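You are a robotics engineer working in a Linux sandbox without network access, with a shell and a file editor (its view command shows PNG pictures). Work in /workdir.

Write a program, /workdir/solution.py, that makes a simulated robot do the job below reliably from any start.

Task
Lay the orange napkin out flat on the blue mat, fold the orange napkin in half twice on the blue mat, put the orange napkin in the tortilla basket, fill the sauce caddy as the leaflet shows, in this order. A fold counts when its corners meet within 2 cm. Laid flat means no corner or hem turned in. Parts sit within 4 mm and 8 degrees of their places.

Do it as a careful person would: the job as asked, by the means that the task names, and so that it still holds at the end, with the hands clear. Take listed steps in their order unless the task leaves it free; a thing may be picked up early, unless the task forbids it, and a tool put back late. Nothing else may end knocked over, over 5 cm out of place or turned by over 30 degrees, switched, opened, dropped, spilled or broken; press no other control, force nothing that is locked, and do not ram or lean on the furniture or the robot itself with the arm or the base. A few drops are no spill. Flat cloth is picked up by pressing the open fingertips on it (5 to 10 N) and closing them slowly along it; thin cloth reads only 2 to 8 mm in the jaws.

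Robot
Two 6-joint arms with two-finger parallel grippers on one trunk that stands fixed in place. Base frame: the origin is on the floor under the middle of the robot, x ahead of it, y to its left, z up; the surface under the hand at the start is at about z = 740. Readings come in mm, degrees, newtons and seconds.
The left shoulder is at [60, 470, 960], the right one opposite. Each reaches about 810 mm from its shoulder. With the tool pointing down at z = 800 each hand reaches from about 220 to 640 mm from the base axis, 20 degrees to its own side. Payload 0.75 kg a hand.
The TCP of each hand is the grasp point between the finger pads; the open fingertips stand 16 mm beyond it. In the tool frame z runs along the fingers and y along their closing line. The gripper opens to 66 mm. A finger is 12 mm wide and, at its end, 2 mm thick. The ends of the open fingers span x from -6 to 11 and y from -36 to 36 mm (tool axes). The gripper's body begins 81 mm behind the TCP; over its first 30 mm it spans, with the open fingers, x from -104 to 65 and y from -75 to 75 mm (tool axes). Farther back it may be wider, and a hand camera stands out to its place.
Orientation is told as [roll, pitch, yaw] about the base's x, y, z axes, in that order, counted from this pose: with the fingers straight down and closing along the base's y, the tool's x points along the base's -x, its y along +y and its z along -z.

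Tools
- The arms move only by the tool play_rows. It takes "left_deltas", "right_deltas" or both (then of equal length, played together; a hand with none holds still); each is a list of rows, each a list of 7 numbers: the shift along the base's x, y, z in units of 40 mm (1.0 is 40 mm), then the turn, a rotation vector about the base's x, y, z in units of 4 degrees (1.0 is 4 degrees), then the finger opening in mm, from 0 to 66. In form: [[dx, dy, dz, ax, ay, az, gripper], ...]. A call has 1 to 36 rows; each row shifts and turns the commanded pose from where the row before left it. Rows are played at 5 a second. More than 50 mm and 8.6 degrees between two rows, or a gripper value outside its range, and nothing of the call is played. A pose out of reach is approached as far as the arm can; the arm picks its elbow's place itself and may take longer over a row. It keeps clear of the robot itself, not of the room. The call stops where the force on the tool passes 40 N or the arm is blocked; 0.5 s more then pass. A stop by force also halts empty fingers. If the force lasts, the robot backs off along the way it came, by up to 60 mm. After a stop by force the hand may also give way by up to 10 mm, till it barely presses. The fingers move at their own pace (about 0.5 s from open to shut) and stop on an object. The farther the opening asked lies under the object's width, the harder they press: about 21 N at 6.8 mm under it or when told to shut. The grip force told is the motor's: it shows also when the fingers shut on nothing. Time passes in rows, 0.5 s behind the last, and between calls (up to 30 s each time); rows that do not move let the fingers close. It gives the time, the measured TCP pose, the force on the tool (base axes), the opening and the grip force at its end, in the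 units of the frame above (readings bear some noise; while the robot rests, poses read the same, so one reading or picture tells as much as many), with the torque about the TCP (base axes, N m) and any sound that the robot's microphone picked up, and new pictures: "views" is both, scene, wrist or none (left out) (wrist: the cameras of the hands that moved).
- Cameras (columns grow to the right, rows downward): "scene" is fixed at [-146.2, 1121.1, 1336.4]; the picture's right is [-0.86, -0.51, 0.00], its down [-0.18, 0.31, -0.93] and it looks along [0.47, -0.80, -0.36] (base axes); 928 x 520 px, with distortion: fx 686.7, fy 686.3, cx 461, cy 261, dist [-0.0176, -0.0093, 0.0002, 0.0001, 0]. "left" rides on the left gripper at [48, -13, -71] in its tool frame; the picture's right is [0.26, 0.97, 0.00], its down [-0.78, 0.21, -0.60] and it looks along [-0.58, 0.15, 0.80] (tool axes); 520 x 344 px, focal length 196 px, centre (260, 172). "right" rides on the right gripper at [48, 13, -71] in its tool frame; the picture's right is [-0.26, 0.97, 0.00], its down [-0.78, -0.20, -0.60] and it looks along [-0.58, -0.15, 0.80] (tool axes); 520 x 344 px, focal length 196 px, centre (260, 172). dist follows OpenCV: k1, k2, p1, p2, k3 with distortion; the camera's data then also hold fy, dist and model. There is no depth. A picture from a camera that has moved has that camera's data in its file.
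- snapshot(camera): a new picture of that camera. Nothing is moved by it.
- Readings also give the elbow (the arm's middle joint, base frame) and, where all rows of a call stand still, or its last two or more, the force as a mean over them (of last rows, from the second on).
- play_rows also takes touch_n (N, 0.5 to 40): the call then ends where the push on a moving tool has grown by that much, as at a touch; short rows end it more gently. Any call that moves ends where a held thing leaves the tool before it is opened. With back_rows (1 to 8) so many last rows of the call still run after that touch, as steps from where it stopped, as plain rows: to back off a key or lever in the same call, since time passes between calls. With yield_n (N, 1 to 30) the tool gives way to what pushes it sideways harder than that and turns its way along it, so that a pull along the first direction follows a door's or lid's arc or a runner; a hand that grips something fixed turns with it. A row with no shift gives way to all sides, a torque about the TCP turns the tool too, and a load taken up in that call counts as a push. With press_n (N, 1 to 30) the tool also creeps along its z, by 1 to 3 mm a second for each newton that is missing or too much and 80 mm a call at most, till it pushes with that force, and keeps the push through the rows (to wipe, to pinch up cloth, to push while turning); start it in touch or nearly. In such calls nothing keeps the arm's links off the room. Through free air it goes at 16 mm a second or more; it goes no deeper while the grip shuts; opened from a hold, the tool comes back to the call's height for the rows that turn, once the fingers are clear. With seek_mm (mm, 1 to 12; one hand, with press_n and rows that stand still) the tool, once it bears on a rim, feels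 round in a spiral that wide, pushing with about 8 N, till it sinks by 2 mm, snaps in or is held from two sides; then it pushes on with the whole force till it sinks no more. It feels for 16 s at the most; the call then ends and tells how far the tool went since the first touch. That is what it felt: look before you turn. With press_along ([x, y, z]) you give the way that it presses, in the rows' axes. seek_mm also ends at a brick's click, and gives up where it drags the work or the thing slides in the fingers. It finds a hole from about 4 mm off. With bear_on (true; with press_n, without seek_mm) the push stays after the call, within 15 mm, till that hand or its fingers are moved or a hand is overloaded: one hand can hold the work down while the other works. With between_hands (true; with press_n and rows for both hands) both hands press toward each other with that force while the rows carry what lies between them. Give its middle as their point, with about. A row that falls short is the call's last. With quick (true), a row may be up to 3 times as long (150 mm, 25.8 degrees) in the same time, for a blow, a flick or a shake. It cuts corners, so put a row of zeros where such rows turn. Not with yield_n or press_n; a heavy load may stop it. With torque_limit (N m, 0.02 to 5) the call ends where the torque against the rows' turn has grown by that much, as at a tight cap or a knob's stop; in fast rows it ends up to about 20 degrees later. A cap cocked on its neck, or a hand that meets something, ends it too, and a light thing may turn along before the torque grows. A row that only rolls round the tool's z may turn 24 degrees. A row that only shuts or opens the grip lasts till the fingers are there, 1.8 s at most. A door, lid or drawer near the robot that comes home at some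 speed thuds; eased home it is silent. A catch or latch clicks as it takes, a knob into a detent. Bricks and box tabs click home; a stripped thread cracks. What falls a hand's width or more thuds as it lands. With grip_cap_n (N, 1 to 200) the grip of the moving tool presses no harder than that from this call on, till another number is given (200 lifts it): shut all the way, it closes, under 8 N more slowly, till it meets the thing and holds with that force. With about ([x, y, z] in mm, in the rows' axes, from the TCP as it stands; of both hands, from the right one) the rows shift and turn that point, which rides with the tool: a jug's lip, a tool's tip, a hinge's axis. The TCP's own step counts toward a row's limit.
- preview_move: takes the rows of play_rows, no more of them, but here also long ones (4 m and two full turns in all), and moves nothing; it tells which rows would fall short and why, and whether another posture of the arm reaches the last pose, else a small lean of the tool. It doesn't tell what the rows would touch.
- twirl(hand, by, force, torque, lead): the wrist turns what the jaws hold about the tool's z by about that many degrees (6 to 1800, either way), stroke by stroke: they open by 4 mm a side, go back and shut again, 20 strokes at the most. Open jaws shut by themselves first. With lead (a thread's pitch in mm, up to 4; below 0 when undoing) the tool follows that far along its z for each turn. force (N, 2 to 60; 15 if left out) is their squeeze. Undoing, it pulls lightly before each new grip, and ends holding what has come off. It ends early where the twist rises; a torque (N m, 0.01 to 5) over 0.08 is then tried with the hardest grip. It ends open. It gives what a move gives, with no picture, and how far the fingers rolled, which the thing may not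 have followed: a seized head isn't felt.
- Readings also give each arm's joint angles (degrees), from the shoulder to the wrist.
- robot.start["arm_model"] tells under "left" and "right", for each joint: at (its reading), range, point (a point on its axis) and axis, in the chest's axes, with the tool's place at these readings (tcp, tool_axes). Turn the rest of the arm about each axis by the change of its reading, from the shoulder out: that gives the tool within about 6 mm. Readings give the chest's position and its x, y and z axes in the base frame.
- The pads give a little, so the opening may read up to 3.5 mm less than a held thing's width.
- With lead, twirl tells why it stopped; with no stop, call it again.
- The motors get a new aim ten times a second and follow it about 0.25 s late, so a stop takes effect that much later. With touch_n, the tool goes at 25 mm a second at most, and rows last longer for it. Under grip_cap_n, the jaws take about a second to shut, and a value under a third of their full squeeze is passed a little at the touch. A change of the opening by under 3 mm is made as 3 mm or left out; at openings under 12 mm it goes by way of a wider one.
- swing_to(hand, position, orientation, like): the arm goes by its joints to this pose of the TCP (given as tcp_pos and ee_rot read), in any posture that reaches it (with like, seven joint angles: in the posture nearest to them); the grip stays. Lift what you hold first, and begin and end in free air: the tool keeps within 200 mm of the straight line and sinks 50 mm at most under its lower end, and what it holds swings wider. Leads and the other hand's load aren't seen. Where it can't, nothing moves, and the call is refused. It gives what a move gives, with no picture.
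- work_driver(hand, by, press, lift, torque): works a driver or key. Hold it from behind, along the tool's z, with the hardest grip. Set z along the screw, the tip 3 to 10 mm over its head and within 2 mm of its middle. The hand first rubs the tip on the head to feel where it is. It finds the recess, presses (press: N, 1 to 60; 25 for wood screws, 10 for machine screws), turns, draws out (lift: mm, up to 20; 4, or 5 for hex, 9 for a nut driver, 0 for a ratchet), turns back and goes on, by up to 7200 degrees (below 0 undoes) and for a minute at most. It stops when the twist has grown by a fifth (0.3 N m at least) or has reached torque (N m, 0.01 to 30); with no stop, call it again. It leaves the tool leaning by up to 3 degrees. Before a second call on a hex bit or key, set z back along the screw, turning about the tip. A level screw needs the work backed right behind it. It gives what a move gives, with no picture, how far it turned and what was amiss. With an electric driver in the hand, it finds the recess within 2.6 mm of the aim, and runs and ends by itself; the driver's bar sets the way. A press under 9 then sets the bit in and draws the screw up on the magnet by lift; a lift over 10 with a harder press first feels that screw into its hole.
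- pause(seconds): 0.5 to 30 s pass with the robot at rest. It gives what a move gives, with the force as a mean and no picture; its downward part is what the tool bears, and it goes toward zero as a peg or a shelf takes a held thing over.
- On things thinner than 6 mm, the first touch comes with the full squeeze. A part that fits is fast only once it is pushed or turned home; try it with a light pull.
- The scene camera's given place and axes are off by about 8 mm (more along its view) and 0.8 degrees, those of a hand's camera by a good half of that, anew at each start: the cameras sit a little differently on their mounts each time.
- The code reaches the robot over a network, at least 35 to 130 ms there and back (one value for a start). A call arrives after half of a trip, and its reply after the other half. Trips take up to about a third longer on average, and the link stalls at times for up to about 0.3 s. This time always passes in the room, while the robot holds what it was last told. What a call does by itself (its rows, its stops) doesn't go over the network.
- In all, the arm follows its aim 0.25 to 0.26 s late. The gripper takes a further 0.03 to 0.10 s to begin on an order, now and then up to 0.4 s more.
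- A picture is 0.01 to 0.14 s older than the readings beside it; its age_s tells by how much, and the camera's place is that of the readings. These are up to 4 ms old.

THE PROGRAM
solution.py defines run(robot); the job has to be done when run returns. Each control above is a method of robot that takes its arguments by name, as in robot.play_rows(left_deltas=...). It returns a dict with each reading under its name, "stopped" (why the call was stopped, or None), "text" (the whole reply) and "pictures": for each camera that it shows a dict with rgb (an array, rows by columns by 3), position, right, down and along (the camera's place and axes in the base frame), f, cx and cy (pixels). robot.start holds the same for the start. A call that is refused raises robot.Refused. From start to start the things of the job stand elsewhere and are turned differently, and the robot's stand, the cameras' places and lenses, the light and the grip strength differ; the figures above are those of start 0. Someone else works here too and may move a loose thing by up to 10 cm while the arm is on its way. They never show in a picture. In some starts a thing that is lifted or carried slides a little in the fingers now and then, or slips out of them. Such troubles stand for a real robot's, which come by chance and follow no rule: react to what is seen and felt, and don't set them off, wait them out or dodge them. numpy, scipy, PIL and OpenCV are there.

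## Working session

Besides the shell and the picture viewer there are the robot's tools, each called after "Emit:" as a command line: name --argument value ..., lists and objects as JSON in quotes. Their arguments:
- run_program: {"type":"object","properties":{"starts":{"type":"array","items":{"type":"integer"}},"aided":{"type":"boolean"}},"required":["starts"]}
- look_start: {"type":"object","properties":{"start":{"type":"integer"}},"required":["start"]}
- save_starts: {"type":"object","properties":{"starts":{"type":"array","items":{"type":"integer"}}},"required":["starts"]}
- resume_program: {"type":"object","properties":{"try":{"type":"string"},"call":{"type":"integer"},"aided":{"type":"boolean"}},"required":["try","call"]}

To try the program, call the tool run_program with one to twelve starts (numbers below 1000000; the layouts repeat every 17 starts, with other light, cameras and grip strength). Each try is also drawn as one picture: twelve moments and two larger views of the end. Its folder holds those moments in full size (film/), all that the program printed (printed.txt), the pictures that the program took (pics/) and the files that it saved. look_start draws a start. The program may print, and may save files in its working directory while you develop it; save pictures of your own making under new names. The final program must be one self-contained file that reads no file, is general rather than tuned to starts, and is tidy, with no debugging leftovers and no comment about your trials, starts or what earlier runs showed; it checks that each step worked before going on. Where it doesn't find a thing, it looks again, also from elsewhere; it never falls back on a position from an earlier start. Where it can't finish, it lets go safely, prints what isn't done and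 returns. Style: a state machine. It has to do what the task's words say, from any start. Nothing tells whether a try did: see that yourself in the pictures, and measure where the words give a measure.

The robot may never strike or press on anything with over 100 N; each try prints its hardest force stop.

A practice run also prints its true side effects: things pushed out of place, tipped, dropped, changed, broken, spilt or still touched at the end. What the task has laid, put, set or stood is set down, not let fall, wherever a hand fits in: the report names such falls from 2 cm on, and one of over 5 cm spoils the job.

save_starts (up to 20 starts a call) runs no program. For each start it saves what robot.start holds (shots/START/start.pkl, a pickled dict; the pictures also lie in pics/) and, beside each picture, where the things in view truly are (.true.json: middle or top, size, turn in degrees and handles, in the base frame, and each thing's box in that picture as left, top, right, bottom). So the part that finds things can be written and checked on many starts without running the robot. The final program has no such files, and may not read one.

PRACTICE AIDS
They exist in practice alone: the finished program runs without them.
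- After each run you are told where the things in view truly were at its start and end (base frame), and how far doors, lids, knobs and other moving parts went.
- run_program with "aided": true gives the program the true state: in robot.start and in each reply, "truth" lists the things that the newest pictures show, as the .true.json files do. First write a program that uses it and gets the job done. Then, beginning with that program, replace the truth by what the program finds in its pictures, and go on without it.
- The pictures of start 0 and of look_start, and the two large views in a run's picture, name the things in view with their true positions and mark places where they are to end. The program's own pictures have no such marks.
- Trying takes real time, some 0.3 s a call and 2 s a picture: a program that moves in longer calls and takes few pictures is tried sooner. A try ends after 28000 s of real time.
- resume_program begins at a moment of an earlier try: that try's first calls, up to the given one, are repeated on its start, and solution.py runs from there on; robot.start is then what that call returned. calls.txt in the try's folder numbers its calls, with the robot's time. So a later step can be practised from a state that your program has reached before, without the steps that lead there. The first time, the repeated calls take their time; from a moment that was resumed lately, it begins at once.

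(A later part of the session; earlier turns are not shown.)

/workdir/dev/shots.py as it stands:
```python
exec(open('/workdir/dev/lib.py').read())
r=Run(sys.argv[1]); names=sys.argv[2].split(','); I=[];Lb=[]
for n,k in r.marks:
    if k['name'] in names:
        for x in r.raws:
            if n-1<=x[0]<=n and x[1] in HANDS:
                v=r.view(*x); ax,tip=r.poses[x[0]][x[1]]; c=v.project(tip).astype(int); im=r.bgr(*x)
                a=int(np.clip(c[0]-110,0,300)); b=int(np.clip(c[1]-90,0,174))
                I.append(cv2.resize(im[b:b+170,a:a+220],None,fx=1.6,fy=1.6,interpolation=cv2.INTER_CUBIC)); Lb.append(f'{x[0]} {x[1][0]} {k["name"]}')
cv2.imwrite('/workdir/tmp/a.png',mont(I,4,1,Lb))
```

Emit:
resume_program --try "020_start8" --call 84 --aided true

```text
start 8: the program ran to its end; ended at 210 s after 37 calls; force stops 0; side effects: none; picture: runs/023_start8/film.png
truly, at the start (base frame, mm): orange napkin middle [626.0, 364.0, 756.0], its own corners [[557.0, 454.0, 742.0], [585.0, 319.0, 742.0], [622.0, 336.0, 773.0], [665.0, 454.0, 741.0]], 30% lying open; blue mat top [435.0, -25.0, 742.0], turned -90.0 degrees; tortilla basket top [368.0, 312.0, 745.0], turned -91.0 degrees; sauce caddy middle [560.0, -482.0, 770.0], turned -28.0 degrees; red sauce bottle middle [383.0, -451.0, 801.0], turned -119.0 degrees; green sauce bottle middle [457.0, -310.0, 801.0], turned 29.0 degrees; yellow sauce bottle middle [313.0, -526.0, 801.0], turned 104.0 degrees; salt shaker middle [339.0, -305.0, 774.0], turned -1.0 degrees; pepper shaker middle [377.0, -372.0, 774.0], turned -42.0 degrees; chili shaker middle [278.0, -416.0, 774.0], turned 71.0 degrees; tortilla basket middle [368.0, 312.0, 757.0], turned -91.0 degrees
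truly, at the end (base frame, mm): orange napkin middle [366.0, 266.0, 760.0], its own corners [[298.0, 156.0, 743.0], [319.0, 144.0, 743.0], [417.0, 252.0, 749.0], [445.0, 262.0, 754.0]], 29% lying open; blue mat top [435.0, -25.0, 742.0], turned -90.0 degrees; tortilla basket top [368.0, 312.0, 745.0], turned -91.0 degrees; sauce caddy middle [560.0, -482.0, 770.0], turned -28.0 degrees; red sauce bottle middle [383.0, -451.0, 801.0], turned -119.0 degrees; green sauce bottle middle [457.0, -310.0, 801.0], turned 29.0 degrees; salt shaker middle [339.0, -305.0, 774.0], turned -1.0 degrees; pepper shaker middle [377.0, -372.0, 774.0], turned -42.0 degrees; tortilla basket middle [368.0, 312.0, 757.0], turned -91.0 degrees
```

```bash
cd /workdir; grep -E "^==|miss|stopped|!!" runs/023_start8/dev.txt | cut -c1-300;  python3 dev/shots.py 023_start8 lifted,over,open,mid,f2,end
```

```text
== cal {'mat': [434.4, -23.0, -0.1]} C[[305,137,743],[309,136,743],[316,-159,750],[317,-146,753]] P[4,13,282,283,295,296] o0.48
== half {'c': [[303.9, 141.5], [301.9, -157.5], [448.9, -157.5], [448.9, 139.5]]} C[[305,137,743],[309,136,743],[316,-159,750],[317,-146,753]] P[4,13,282,283,295,296] o0.48
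   miss {'l': [2.5, 1.4, 5.2], 'r': [1.5, 0.5, 7.0]}
== pinch {'rerr': [0.8, -4.5, 2.3], 'rroll': 8.0, 'rw': 7.8} C[[300,132,743],[308,136,743],[319,-149,750],[322,-143,751]] P[7,9,276,279,282,285] o0.49
   miss {'r': [0.1, -0.3, 5.1]}
== lifted {'rtip': [321.0, -143.4, 779.4], 'rw': 2.0} C[[287,123,743],[308,136,743],[320,-146,786],[322,-146,786]] P[2,25,271,271,282,282] o0.5
== mid {'ltip': [341.6, 331.9, 1015.2], 'rtip': [412.4, -3.7, 795.8], 'lw': 65.7, 'rw': 2.0} C[[287,122,743],[308,136,743],[412,-2,803],[415,-5,802]] P[4,25,173,176,177,180] o0.37
== over {'rtip': [323.1, 112.5, 767.8], 'rw': 2.0} C[[287,123,743],[308,136,743],[322,109,774],[324,110,774]] P[2,25,30,31,38,39] o0.26
== open {'rtip': [322.4, 110.8, 765.0], 'rw': 60.0} C[[286,122,743],[308,136,743],[320,126,761],[318,139,765]] P[10,13,16,26,34,36] o0.27
   miss {'r': [1.5, 3.2, 4.0]}
== up {} C[[286,122,743],[308,136,743],[319,127,749],[317,140,743]] P[10,13,14,26,33,36] o0.28
== f2 {'area': 26.9, 'sides': [161.2, 153.4, 154.4, 158.1], 'blunt': [20.2, 11.0, 3.9, 16.0], 'hem': [0.0, 0.0, 0.6, 0.0, 0.2, 0.0, 0.6, 0.3], 'flat': False, 'placed': False} C[[286,122,743],[308,136,743],[319,127,749],[317,140,743]] P[10,13,14,26,33,36] o0.28
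== pinch {'lerr': [-4.0, 4.1, 3.8], 'lroll': 10.1, 'lw': 5.4} C[[286,122,743],[308,136,743],[318,127,749],[317,140,743]] P[10,13,13,26,32,36] o0.27
== lifted {'ltip': [428.4, 79.4, 765.4], 'lw': 1.6} C[[286,122,743],[308,136,743],[319,128,748],[317,140,743]] P[10,12,14,26,34,36] o0.28
== mid {'ltip': [421.0, 188.7, 808.8], 'rtip': [337.7, -331.6, 1006.1], 'lw': 1.6, 'rw': 66.0} C[[292,119,743],[308,133,743],[364,148,748],[347,152,743]] P[17,21,43,58,64,78] o0.19
== over {'ltip': [368.7, 373.3, 767.9], 'lw': 1.6} C[[298,155,743],[318,143,743],[415,252,749],[444,262,754]] P[23,31,146,152,173,181] o0.3
== open {'ltip': [366.9, 373.8, 767.0], 'lw': 45.8} C[[298,156,743],[319,144,743],[417,252,749],[445,262,754]] P[24,30,146,153,173,181] o0.29
== end {} C[[298,156,743],[319,144,743],[417,252,749],[445,262,754]] P[24,30,146,153,173,181] o0.29
```

View /workdir/tmp/a.png

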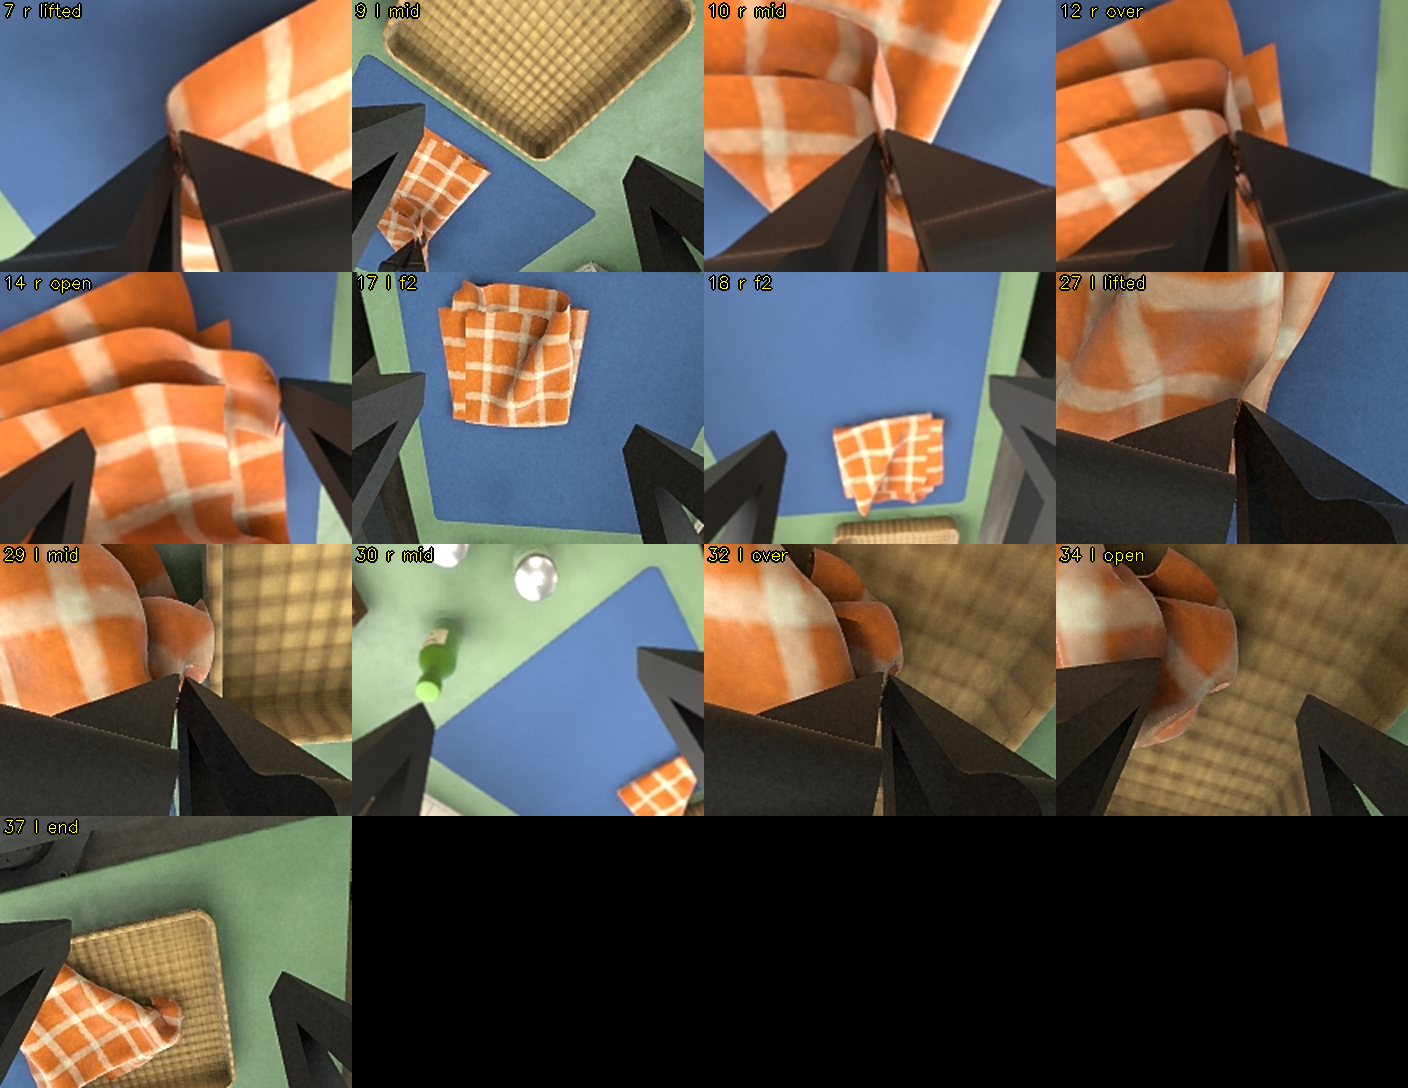

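```bash
cd /workdir && wc -l src/*.py dev/*.py && cat dev/build.sh && cat src/a_core.py src/c_rig.py
```

```text
   322 src/a_core.py
   146 src/b_calib.py
   180 src/c_rig.py
    67 src/d_room.py
   159 src/e_sheet.py
   150 src/f_cloth.py
   274 src/g_napkin.py
    78 src/z_dev.py
    53 dev/base0.py
     7 dev/brief.py
    65 dev/cal0.py
    17 dev/cal1.py
    30 dev/cal2.py
    45 dev/e1.py
    95 dev/e2.py
    36 dev/e3.py
    56 dev/e4.py
    60 dev/e5.py
    27 dev/e6.py
    23 dev/e7.py
    33 dev/e8.py
    28 dev/fake.py
    80 dev/fing.py
    15 dev/fv.py
    12 dev/fv2.py
    65 dev/lib.py
    16 dev/mont.py
    13 dev/pinches.py
    10 dev/shots.py
    18 dev/show.py
    31 dev/stiff.py
    29 dev/stiff2.py
    28 dev/stiff3.py
    18 dev/t10.py
    15 dev/t11.py
    22 dev/t2.py
    15 dev/t3.py
     8 dev/t4.py
    16 dev/t5.py
    31 dev/t6.py
    13 dev/t7.py
    30 dev/t8.py
    19 dev/t9.py
     8 dev/t_cal.py
    13 dev/v1.py
    43 dev/x.py
  2519 total
#!/bin/bash
# build.sh [experiment file] : dev build;  build.sh final : clean build
cd /workdir
if [ "$1" == final ]; then cat src/[a-y]_*.py > solution.py; else cat src/[a-y]_*.py src/z_dev.py $1 > solution.py; fi
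python3 -m py_compile solution.py && wc -l solution.py
"""Spread and fold the napkin, lay it in the basket, then fill the sauce caddy.

Lengths are in mm and angles in degrees. All poses are true poses in the base
frame: each arm first calibrates itself on the mat and on its own fingers.
"""
import functools
import itertools
import re

import cv2
import numpy as np
from scipy.ndimage import gaussian_filter1d, map_coordinates, maximum_filter1d, median_filter
from scipy.optimize import least_squares

HANDS = ("left", "right")
UP = np.array([0.0, 0.0, 1.0])
TABLE_Z = 740.0
MAT_Z = 742.0
MAT_HALF = np.array([190.0, 200.0])
OPEN = 66.0
TIP = np.array([3.5, 0.0, 16.0])    # middle between the fingertips, tool frame
WRIST_REACH = 592.0                 # from the shoulder to the wrist, with a margin
HAND_LENGTH = 200.0                 # from the wrist to the TCP
LEAST_RISE = 12.5                   # of the upper arm over the level
LINK_LENGTH = 305.0                 # upper arm and forearm

# Balls (x, y, z in the tool frame, radius) that cover the hand's body and one shut finger.
BODY = np.array([[x, y, -96, 15] for x in np.linspace(-91, 52, 7) for y in np.linspace(-62, 62, 6)]
                + [[48, 0, -75, 22], [0, 0, -135, 45], [0, 0, -168, 42]])
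FINGER = np.array([[3, 2, 11, 5], [3, 4, -3, 8], [3, 7, -20, 12], [3, 11, -42, 18], [0, 16, -66, 22]])

# Outline of the two open fingers in the left camera's view (tool frame):
# inner edge, tip, outer edge. The right camera sees its mirror image.
FINGERS = np.array([
    [[-14.6, -35.3, -46.7], [-1.4, -32.9, 16.1], [9.0, -32.9, 16.1], [21.2, -50.8, -36.7]],
    [[-14.8, 33.1, -46.7], [-1.4, 32.9, 16.0], [8.8, 32.9, 16.1], [18.0, 43.6, -22.0]]])


class Trouble(Exception):
    """The job cannot go on."""


# ---------------------------------------------------------------- geometry

def unit(v):
    return np.asarray(v, float) / (np.linalg.norm(v) + 1e-9)


def norm(v):
    return np.linalg.norm(v, axis=-1)


def wrap(angle, period=360.0):
    return (angle + period / 2) % period - period / 2


def bearing(v):
    return np.degrees(np.arctan2(v[1], v[0]))


def along(angle):
    return np.array([np.cos(np.radians(angle)), np.sin(np.radians(angle))])


def across(v):
    """The plane vector turned by a quarter turn to the left."""
    return np.array([-v[1], v[0]])


def at(xy, z):
    return np.array([xy[0], xy[1], z], float)


def turn(rotvec):
    return cv2.Rodrigues(np.radians(np.asarray(rotvec, float)))[0]


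def turn_of(matrix):
    return np.degrees(cv2.Rodrigues(np.asarray(matrix, float))[0].ravel())


def turn2(angle):
    return turn([0, 0, angle])[:2, :2]


def tool(heading, tilt=0.0, roll=0.0):
    """Tool axes: the camera looks towards `heading`, the fingers lean that way by `tilt`."""
    return turn([0, 0, heading]) @ turn([0, -tilt, 0]) @ turn([roll, 0, 0]) @ np.diag([-1.0, 1, -1])


def sample(image, pixels):
    return map_coordinates(image, [pixels[..., 1], pixels[..., 0]], order=1, mode="nearest")


class View:
    """A picture with the pose of its camera."""

    def __init__(self, picture, axes, position):
        self.rgb, self.axes, self.position = picture["rgb"], axes, position
        self.focal = picture["f"]
        self.centre = np.array([picture["cx"], picture["cy"]]) - 0.5
        self.fingers = []

    def free(self):
        """The part of the picture that the fingers do not hide."""
        free = np.ones(self.rgb.shape[:2], np.uint8)
        for root, inner, outer, back in self.fingers:
            outline = [inner + 6 * (root - inner), inner, outer, outer + 9 * (back - outer)]
            cv2.fillPoly(free, [np.int32(outline)], 0)
        return cv2.erode(free, np.ones((7, 7)))

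    def project(self, points):
        local = (np.asarray(points) - self.position) @ self.axes
        return local[..., :2] / np.maximum(local[..., 2:], 1.0) * self.focal + self.centre

    def rays(self, pixels):
        flat = (np.asarray(pixels, float) - self.centre) / self.focal
        return np.concatenate([flat, np.ones(flat.shape[:-1] + (1,))], -1) @ self.axes.T

    def on_plane(self, pixels, z):
        rays = self.rays(pixels)
        depth = (z - self.position[2]) / np.minimum(rays[..., 2:], -0.02)
        return self.position[:2] + depth * rays[..., :2]

    def shows(self, pixels, margin=0):
        size = np.array(self.rgb.shape[1::-1])
        return np.all((pixels >= margin) & (pixels <= size - 1 - margin), axis=-1)

    def sees(self, pixels):
        return self.shows(pixels, 1) & (sample(self.free, pixels) > 0)


# ---------------------------------------------------------------- one arm

class Arm:
    """Kinematics of one arm, and the errors that lie between its readings and the truth."""

    JOINTS = [0, 1, 3, 4, 5, 6]
    # Spread of: six joint offsets, base shift, camera turn and camera shift on the hand.
    SPREAD = np.array([1.3, 0.6, 0.6, 3, 2, 3] + [5.0] * 3 + [0.45] * 3 + [4.5] * 3)
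    # How far friction holds each joint back, and how far it sags under the wrist and the tool.
    PLAY = np.array([0.28, -0.12, 0.4, 0.07, 0.07, 0.29])
    SAG = np.array([[0, 0.49, 1.14, 0, 0, 0], [0, 1.0, -0.28, 1.95, 1.39, 0]])

    def __init__(self, side, start):
        model = start["arm_model"][side]
        chest = np.array(start["chest position"])
        self.side = side
        self.sign = 1 if side == "left" else -1
        self.zero = np.array(model["at"])[self.JOINTS]
        self.limits = np.array(model["range"])[self.JOINTS]
        self.joint_axes = [unit(a) for a in np.array(model["axis"])[self.JOINTS]]
        self.joint_points = np.array(model["point"])[self.JOINTS] + chest
        self.shoulder = self.joint_points[1]
        u, _, v = np.linalg.svd(np.array(model["tool_axes"]).T)
        self.zero_pose = u @ v, np.array(model["tcp"]) + chest
        self.roll_sign = np.sign(self.joint_axes[5] @ self.zero_pose[0][:, 2])
        self.errors = np.zeros(15)
        self.grip = OPEN
        self.note(start)
        self.ways = np.zeros(6)                 # the way that each joint last turned
        self.lead = self.needed_lead(self.joints)    # from the tool to its command

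    def note(self, reply):
        roll, pitch, yaw = reply[self.side + "_ee_rot"]
        self.read_axes = tool(yaw, -pitch, roll)
        self.read_tcp = np.array(reply[self.side + "_tcp_pos"])
        self.joints = np.array(reply[self.side + "_joint angles"])[self.JOINTS]
        self.width = reply[self.side + "_gripper_width"]
        self.force = np.array(reply[self.side + "_force"])

    def forward(self, joints):
        """Tool axes, TCP and Jacobian."""
        rot, shift, axes, points = np.eye(3), np.zeros(3), [], []
        for axis, point, angle in zip(self.joint_axes, self.joint_points, joints - self.zero):
            axes.append(rot @ axis)
            points.append(rot @ point + shift)
            step = turn(axes[-1] * angle)
            rot, shift = step @ rot, step @ (shift - points[-1]) + points[-1]
        tcp = rot @ self.zero_pose[1] + shift
        jacobian = np.vstack([np.transpose(axes), np.radians(np.cross(axes, tcp - points).T)])
        return rot @ self.zero_pose[0], tcp, jacobian

    def solve(self, axes, tcp, joints):
        """Joint angles for a pose, going on from the given ones."""
        for _ in range(25):
            now_axes, now_tcp, jacobian = self.forward(joints)
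            miss = np.r_[turn_of(axes @ now_axes.T), tcp - now_tcp]
            if norm(miss) < 0.05:
                break
            joints = joints + self.joint_step(jacobian, miss)
            joints[2] = max(joints[2], 12)
        return joints

    @staticmethod
    def joint_step(jacobian, motion):
        step = np.linalg.solve(jacobian.T @ jacobian + 0.003 * np.eye(6), jacobian.T @ motion)
        return step * min(1.0, 20 / (np.abs(step).max() + 1e-9))

    def needed_lead(self, joints):
        """The turn and shift by which the command must lead the tool against sag and friction."""
        axes, _, jacobian = self.forward(joints)
        hand = np.radians(np.cross(jacobian[:3].T, HAND_LENGTH * axes[:, 2])[:, 2])
        levers = np.array([jacobian[5] - hand, jacobian[5]]) / 10
        play = self.PLAY + [0, abs(levers[0, 1]), 0, 0, 0, 0]
        return jacobian @ ((self.SAG * levers).sum(0) + self.ways * play)

    def leading(self, rows, press):
        """The rows to command so that the soft arm follows the given ones."""
        joints, led = self.joints, []
        strain = (self.lead - self.needed_lead(joints)) * bool(press)
        for row in rows:
            motion = np.r_[4 * np.array(row[3:6]), 40 * np.array(row[:3])]
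            step = self.joint_step(self.forward(joints)[2], motion)
            joints = joints + step
            joints[2] = max(joints[2], 12)
            self.ways = np.clip(self.ways + 14 * step * (np.abs(step) > 0.02), -1, 1)
            self.lead[:3] = turn(motion[:3]) @ self.lead[:3]
            extra = self.needed_lead(joints) + strain - self.lead
            for share in (1, 0.5, 0.25, 0):
                whole = motion + share * extra
                if norm(whole[:3]) < 8.55 and norm(whole[3:]) < 49.8:
                    break
            self.lead = self.lead + share * extra
            led.append([*whole[3:] / 40, *whole[:3] / 4, row[6]])
        return np.array(led)

    def follow(self, reply, rows, press):
        """Take in the reply to these rows; a press leaves the command behind and below the tool."""
        axes, tcp = self.read_axes, self.read_tcp
        self.note(reply)
        self.grip = float(rows[-1][6])
        if "now the measured one" in reply["text"]:
            self.lead = np.zeros(6)
        elif press:
            asked = np.sum(rows, 0)
            self.lead[:3] += 4 * asked[3:6] - turn_of(self.read_axes @ axes.T)
            self.lead[3:5] += 40 * asked[:2] - (self.read_tcp - tcp)[:2]
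            reach = norm((self.read_tcp - self.shoulder)[:2]) / 1000
            self.lead[5] = self.needed_lead(self.joints)[5] - 4.5 * reach ** 2 * (press + 1.5)
        else:
            self.lead = self.needed_lead(self.joints)

    def correction(self, joints, errors):
        """The rigid motion that takes the hand as it is read to the hand as it is."""
        read_axes, read_tcp, _ = self.forward(joints)
        axes, tcp, _ = self.forward(joints + errors[:6])
        rot = axes @ read_axes.T
        return rot, tcp + errors[6:9] - rot @ read_tcp

    def pose(self):
        """True tool axes and the true place of the fingertips."""
        rot, shift = self.correction(self.joints, self.errors)
        axes = rot @ self.read_axes
        return axes, rot @ self.read_tcp + shift + axes @ TIP

    def reading_for(self, axes, tip, joints):
        """The axes, TCP and joint angles that are read when the fingertips truly stand so."""
        offsets = self.errors[:6]
        joints = self.solve(axes, tip - axes @ TIP - self.errors[6:9], joints + offsets) - offsets
        joints[5] = np.clip(wrap(joints[5]), -166, 166)
        return self.forward(joints)[:2] + (joints,)

    def overreach(self, axes, tip):
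        """By about how much the wrist lies too far or too low for the arm; at most 0 if in reach."""
        span = tip - axes @ TIP - HAND_LENGTH * axes[:, 2] - self.shoulder
        length = norm(span)
        rise = np.arcsin(span[2] / length) + np.arccos(min(length / (2 * LINK_LENGTH), 1))
        return max(length - WRIST_REACH, 3 * (LEAST_RISE - np.degrees(rise)))

    def outward(self, point):
        return bearing(np.asarray(point)[:2] - self.shoulder[:2])

    def leaned(self, tip, axes, least=0.0):
        """These tool axes, leaning away from the shoulder as far as it takes to reach the point."""
        sideways = at(-across(along(self.outward(tip))), 0)
        best = np.inf, axes
        for lean in np.arange(least, 70, 1.5):
            leaning = turn(lean * sideways) @ axes
            beyond = self.overreach(leaning, tip)
            if beyond <= 0:
                return leaning
            best = min(best, (beyond + lean / 20, leaning), key=lambda entry: entry[0])
        return best[1]

    def balls(self, axes, tip, opening=OPEN):
        """Centres and radii of balls that cover the hand and the forearm."""
        hand = np.vstack([BODY, FINGER + [0, opening / 2, 0, 0],
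                          FINGER * [1, -1, 1, 1] - [0, opening / 2, 0, 0]])
        tcp = tip - axes @ TIP
        wrist = tcp - HAND_LENGTH * axes[:, 2]
        span = wrist - self.shoulder
        rise = np.sqrt(max(LINK_LENGTH ** 2 - span @ span / 4, 0))
        elbow = wrist - span / 2 + rise * unit(np.cross(np.cross(span, UP), span))
        forearm = np.linspace(wrist, elbow, 8)
        return np.vstack([tcp + hand[:, :3] @ axes.T, forearm]), np.r_[hand[:, 3], [40.0] * 8]

    def raw(self, picture):
        """A picture of this hand's camera together with the arm's readings."""
        return dict(picture, joints=self.joints, tool=self.read_axes, tcp=self.read_tcp,
                    width=self.width)

    def mounted(self, raw, errors):
        """The view in the tool frame."""
        axes = raw["tool"].T @ np.column_stack([raw["right"], raw["down"], raw["along"]])
        position = raw["tool"].T @ (raw["position"] - raw["tcp"])
        return View(raw, turn(errors[9:12]) @ axes, position + errors[12:15])

    def view(self, raw, errors=None):
        """The view in the base frame."""
        errors = self.errors if errors is None else errors
        local = self.mounted(raw, errors)
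        rot, shift = self.correction(raw["joints"], errors)
        position = rot @ (raw["tcp"] + raw["tool"] @ local.position) + shift
        view = View(raw, rot @ raw["tool"] @ local.axes, position)
        view.fingers = local.project(self.fingers(raw["width"]))
        return view

    def fingers(self, opening=OPEN):
        inward = np.array([[[0, 1, 0]], [[0, -1, 0]]]) * (OPEN - opening) / 2
        return (FINGERS + inward) * [1, self.sign, 1]


# ---------------------------------------------------------------- both arms

def pose(tip=None, axes=None, grip=None, pace=45.0):
    """A waypoint of the fingertips; what is left out stays. `pace` is in mm a row."""
    return tip, axes, grip, pace


def apart(first, second):
    """The least distance between two sets of balls."""
    return (norm(first[0][:, None] - second[0]) - first[1][:, None] - second[1]).min()


def in_step(ways):
    """The hands' ways as lists of equal length."""
    ways = {side: way if isinstance(way, list) else [way] for side, way in ways.items()}
    count = max(map(len, ways.values()))
    return {side: way + [pose()] * (count - len(way)) for side, way in ways.items()}


class Leg:
    """A straight move between two readings; the wrist rolls the way that its range allows."""

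    def __init__(self, arm, here, there, grip, pace):
        self.start, self.shift, self.grip = here[0], there[1] - here[1], grip
        self.roll = np.array([0, 0, arm.roll_sign * (there[2][5] - here[2][5])])
        self.swing = turn_of(there[0] @ turn(-self.roll) @ here[0].T)
        turning = max(norm(turn_of(self.axes(u + 0.01) @ self.axes(u).T)) for u in (0, 0.5, 1))
        self.rows = max(norm(self.shift) / pace, 100 * turning / 8.4, 1)

    def axes(self, share):
        return turn(self.swing * share) @ self.start @ turn(self.roll * share)

    def played(self, shares):
        return [[*self.shift * (b - a) / 40, *turn_of(self.axes(b) @ self.axes(a).T) / 4, self.grip]
                for a, b in zip(shares, shares[1:])]


class Rig:
    """Moves the arms to true poses and takes pictures."""

    def __init__(self, robot):
        self.robot = robot
        self.arms = {side: Arm(side, robot.start) for side in HANDS}
        self.reply = robot.start
        self.stopped = None
        self.patience = 3

    def tip(self, side):
        return self.arms[side].pose()[1]

    def axes(self, side):
        return self.arms[side].pose()[0]

    def play(self, rows, **options):
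        """Play rows in as many calls as they need; gives the number of a row that fell short."""
        total, press = len(next(iter(rows.values()))), options.get("press_n")
        for first in range(0, total, 36):
            parts = {side: np.array(r[first:first + 36], float) for side, r in rows.items()}
            led = {side + "_deltas": self.arms[side].leading(part, press).tolist()
                   for side, part in parts.items()}
            self.reply = self.robot.play_rows(**led, **options)
            self.stopped = self.reply["stopped"]
            for side, arm in self.arms.items():
                if side in parts:
                    arm.follow(self.reply, parts[side], press)
                else:
                    arm.note(self.reply)
            short = re.search(r"out of reach.*?row (\d+)", self.reply["text"])
            if self.stopped or short:
                return first + int(short.group(1)) if short and not self.stopped else None
        return None

    def move(self, ways, rest=0, **options):
        """Go through each hand's waypoints, the hands keeping step; true unless stopped."""
        ways = in_step(ways)
        count = len(next(iter(ways.values())))
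        legs = {side: self.legs(self.arms[side], way) for side, way in ways.items()}
        rows, ends = {side: [] for side in ways}, []
        for number in range(count):
            steps = int(np.ceil(max(legs[side][number].rows for side in ways)))
            shares = np.linspace(0, 1, steps + 1)
            if number == count - 1 and max(norm(legs[s][number].shift) for s in ways) > 13 * steps:
                shares = np.insert(shares, -1, 1 - 0.32 / steps)
            for side in ways:
                rows[side] += legs[side][number].played(shares)
            ends.append(len(rows[side]))
        for side in ways:
            rows[side] += [[0] * 6 + [rows[side][-1][6]]] * rest
        short = self.play(rows, **options)
        # A row that falls short ends its call: go on from there, but not for ever.
        if short and short < ends[-1] and self.patience > 0:
            self.patience -= 1
            done = np.searchsorted(ends, short, side="right")
            self.move({side: way[done:] for side, way in ways.items()}, rest, **options)
            self.patience += 1
        return not self.stopped

    @staticmethod
    def legs(arm, way):
        (axes, tip), grip = arm.pose(), arm.grip
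        here, legs = (arm.read_axes, arm.read_tcp, arm.joints), []
        for new_tip, new_axes, new_grip, pace in way:
            grip = grip if new_grip is None else new_grip
            there = here
            if new_tip is not None or new_axes is not None:
                tip = tip if new_tip is None else np.asarray(new_tip, float)
                axes = axes if new_axes is None else new_axes
                there = arm.reading_for(arm.leaned(tip, axes), tip, here[2])
            legs.append(Leg(arm, here, there, grip, pace))
            here = there
        return legs

    def settle(self, goals, within=2.0, tries=2):
        """Take up what the soft joints left of a move; goals are (tip, axes) for each hand."""
        for _ in range(tries):
            off = {s: pose(*goal, pace=6) for s, goal in goals.items()
                   if norm(goal[0] - self.tip(s)) > within}
            if not off:
                break
            self.move(off)

    def picture(self, side):
        """A new picture of a hand's camera, with the readings."""
        return self.arms[side].raw(self.robot.snapshot(camera=side)["pictures"][side])

    def view(self, side):
        return self.arms[side].view(self.picture(side))

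    def closest(self, *turns):
        """How close the arms come to each other over these moves."""
        poses, least = {side: arm.pose() for side, arm in self.arms.items()}, np.inf
        for ways in map(in_step, turns):
            for stops in zip(*ways.values()):
                goals = dict(poses)
                for side, (tip, axes, _, _) in zip(ways, stops):
                    tip = poses[side][1] if tip is None else np.asarray(tip)
                    goals[side] = self.arms[side].leaned(tip, poses[side][0] if axes is None else axes), tip
                for share in np.linspace(0.2, 1, 5):
                    least = min(least, apart(*(self.arms[side].balls(
                        turn(share * turn_of(goals[side][0] @ axes.T)) @ axes,
                        tip + share * (goals[side][1] - tip)) for side, (axes, tip) in poses.items())))
                poses = goals
        return least

    def travel(self, ways, **options):
        """Move through free air: both hands at once, or in turn if they would come too close."""
        plans = [[ways]]
        if len(ways) == 2:
            plans += [[{side: ways[side]} for side in order] for order in (HANDS, HANDS[::-1])]
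        turns = max(plans, key=lambda plan: min(self.closest(*plan) + 8 * (len(plan) == 1), 40))
        return all([self.move(ways, **options) for ways in turns])

    def look(self, ways):
        """Move, come to rest and give the views of the hands that moved."""
        self.travel(ways, rest=2)
        return [self.view(side) for side in ways]


# Left-hand poses (x, y, z, heading, tilt) for the calibration; the right hand mirrors them.
SURVEY = {
    "left": [(330, 150, 960, -45, -10), (400, 140, 890, -92, 0), (400, 110, 880, -52, 28),
             (290, 150, 830, -48, 10), (300, 110, 1030, -5, -15), (520, 200, 960, -100, 5)],
    "right": [(330, -200, 960, 45, -10), (400, -200, 900, 92, 0), (400, -170, 900, 52, 28),
              (300, -170, 900, 40, 5), (300, -150, 1030, 5, -15), (540, -420, 980, 110, 15)]}


def survey(rig, lift=0.0):
    """Photograph the mat from several postures and calibrate the arms; gives the mat's place."""
    raws = {side: [] for side in HANDS}
    for stops in zip(*(SURVEY[side] for side in HANDS)):
        rig.move({side: pose([x, y, z + lift], tool(heading, tilt), OPEN)
                  for side, (x, y, z, heading, tilt) in zip(HANDS, stops)}, rest=2)
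        for side in HANDS:
            raws[side].append(rig.picture(side))
    for arm in rig.arms.values():
        arm.errors = np.zeros(15)
    mat, miss = calibrate(rig.arms, raws)
    return mat if miss < 1.0 else None
```

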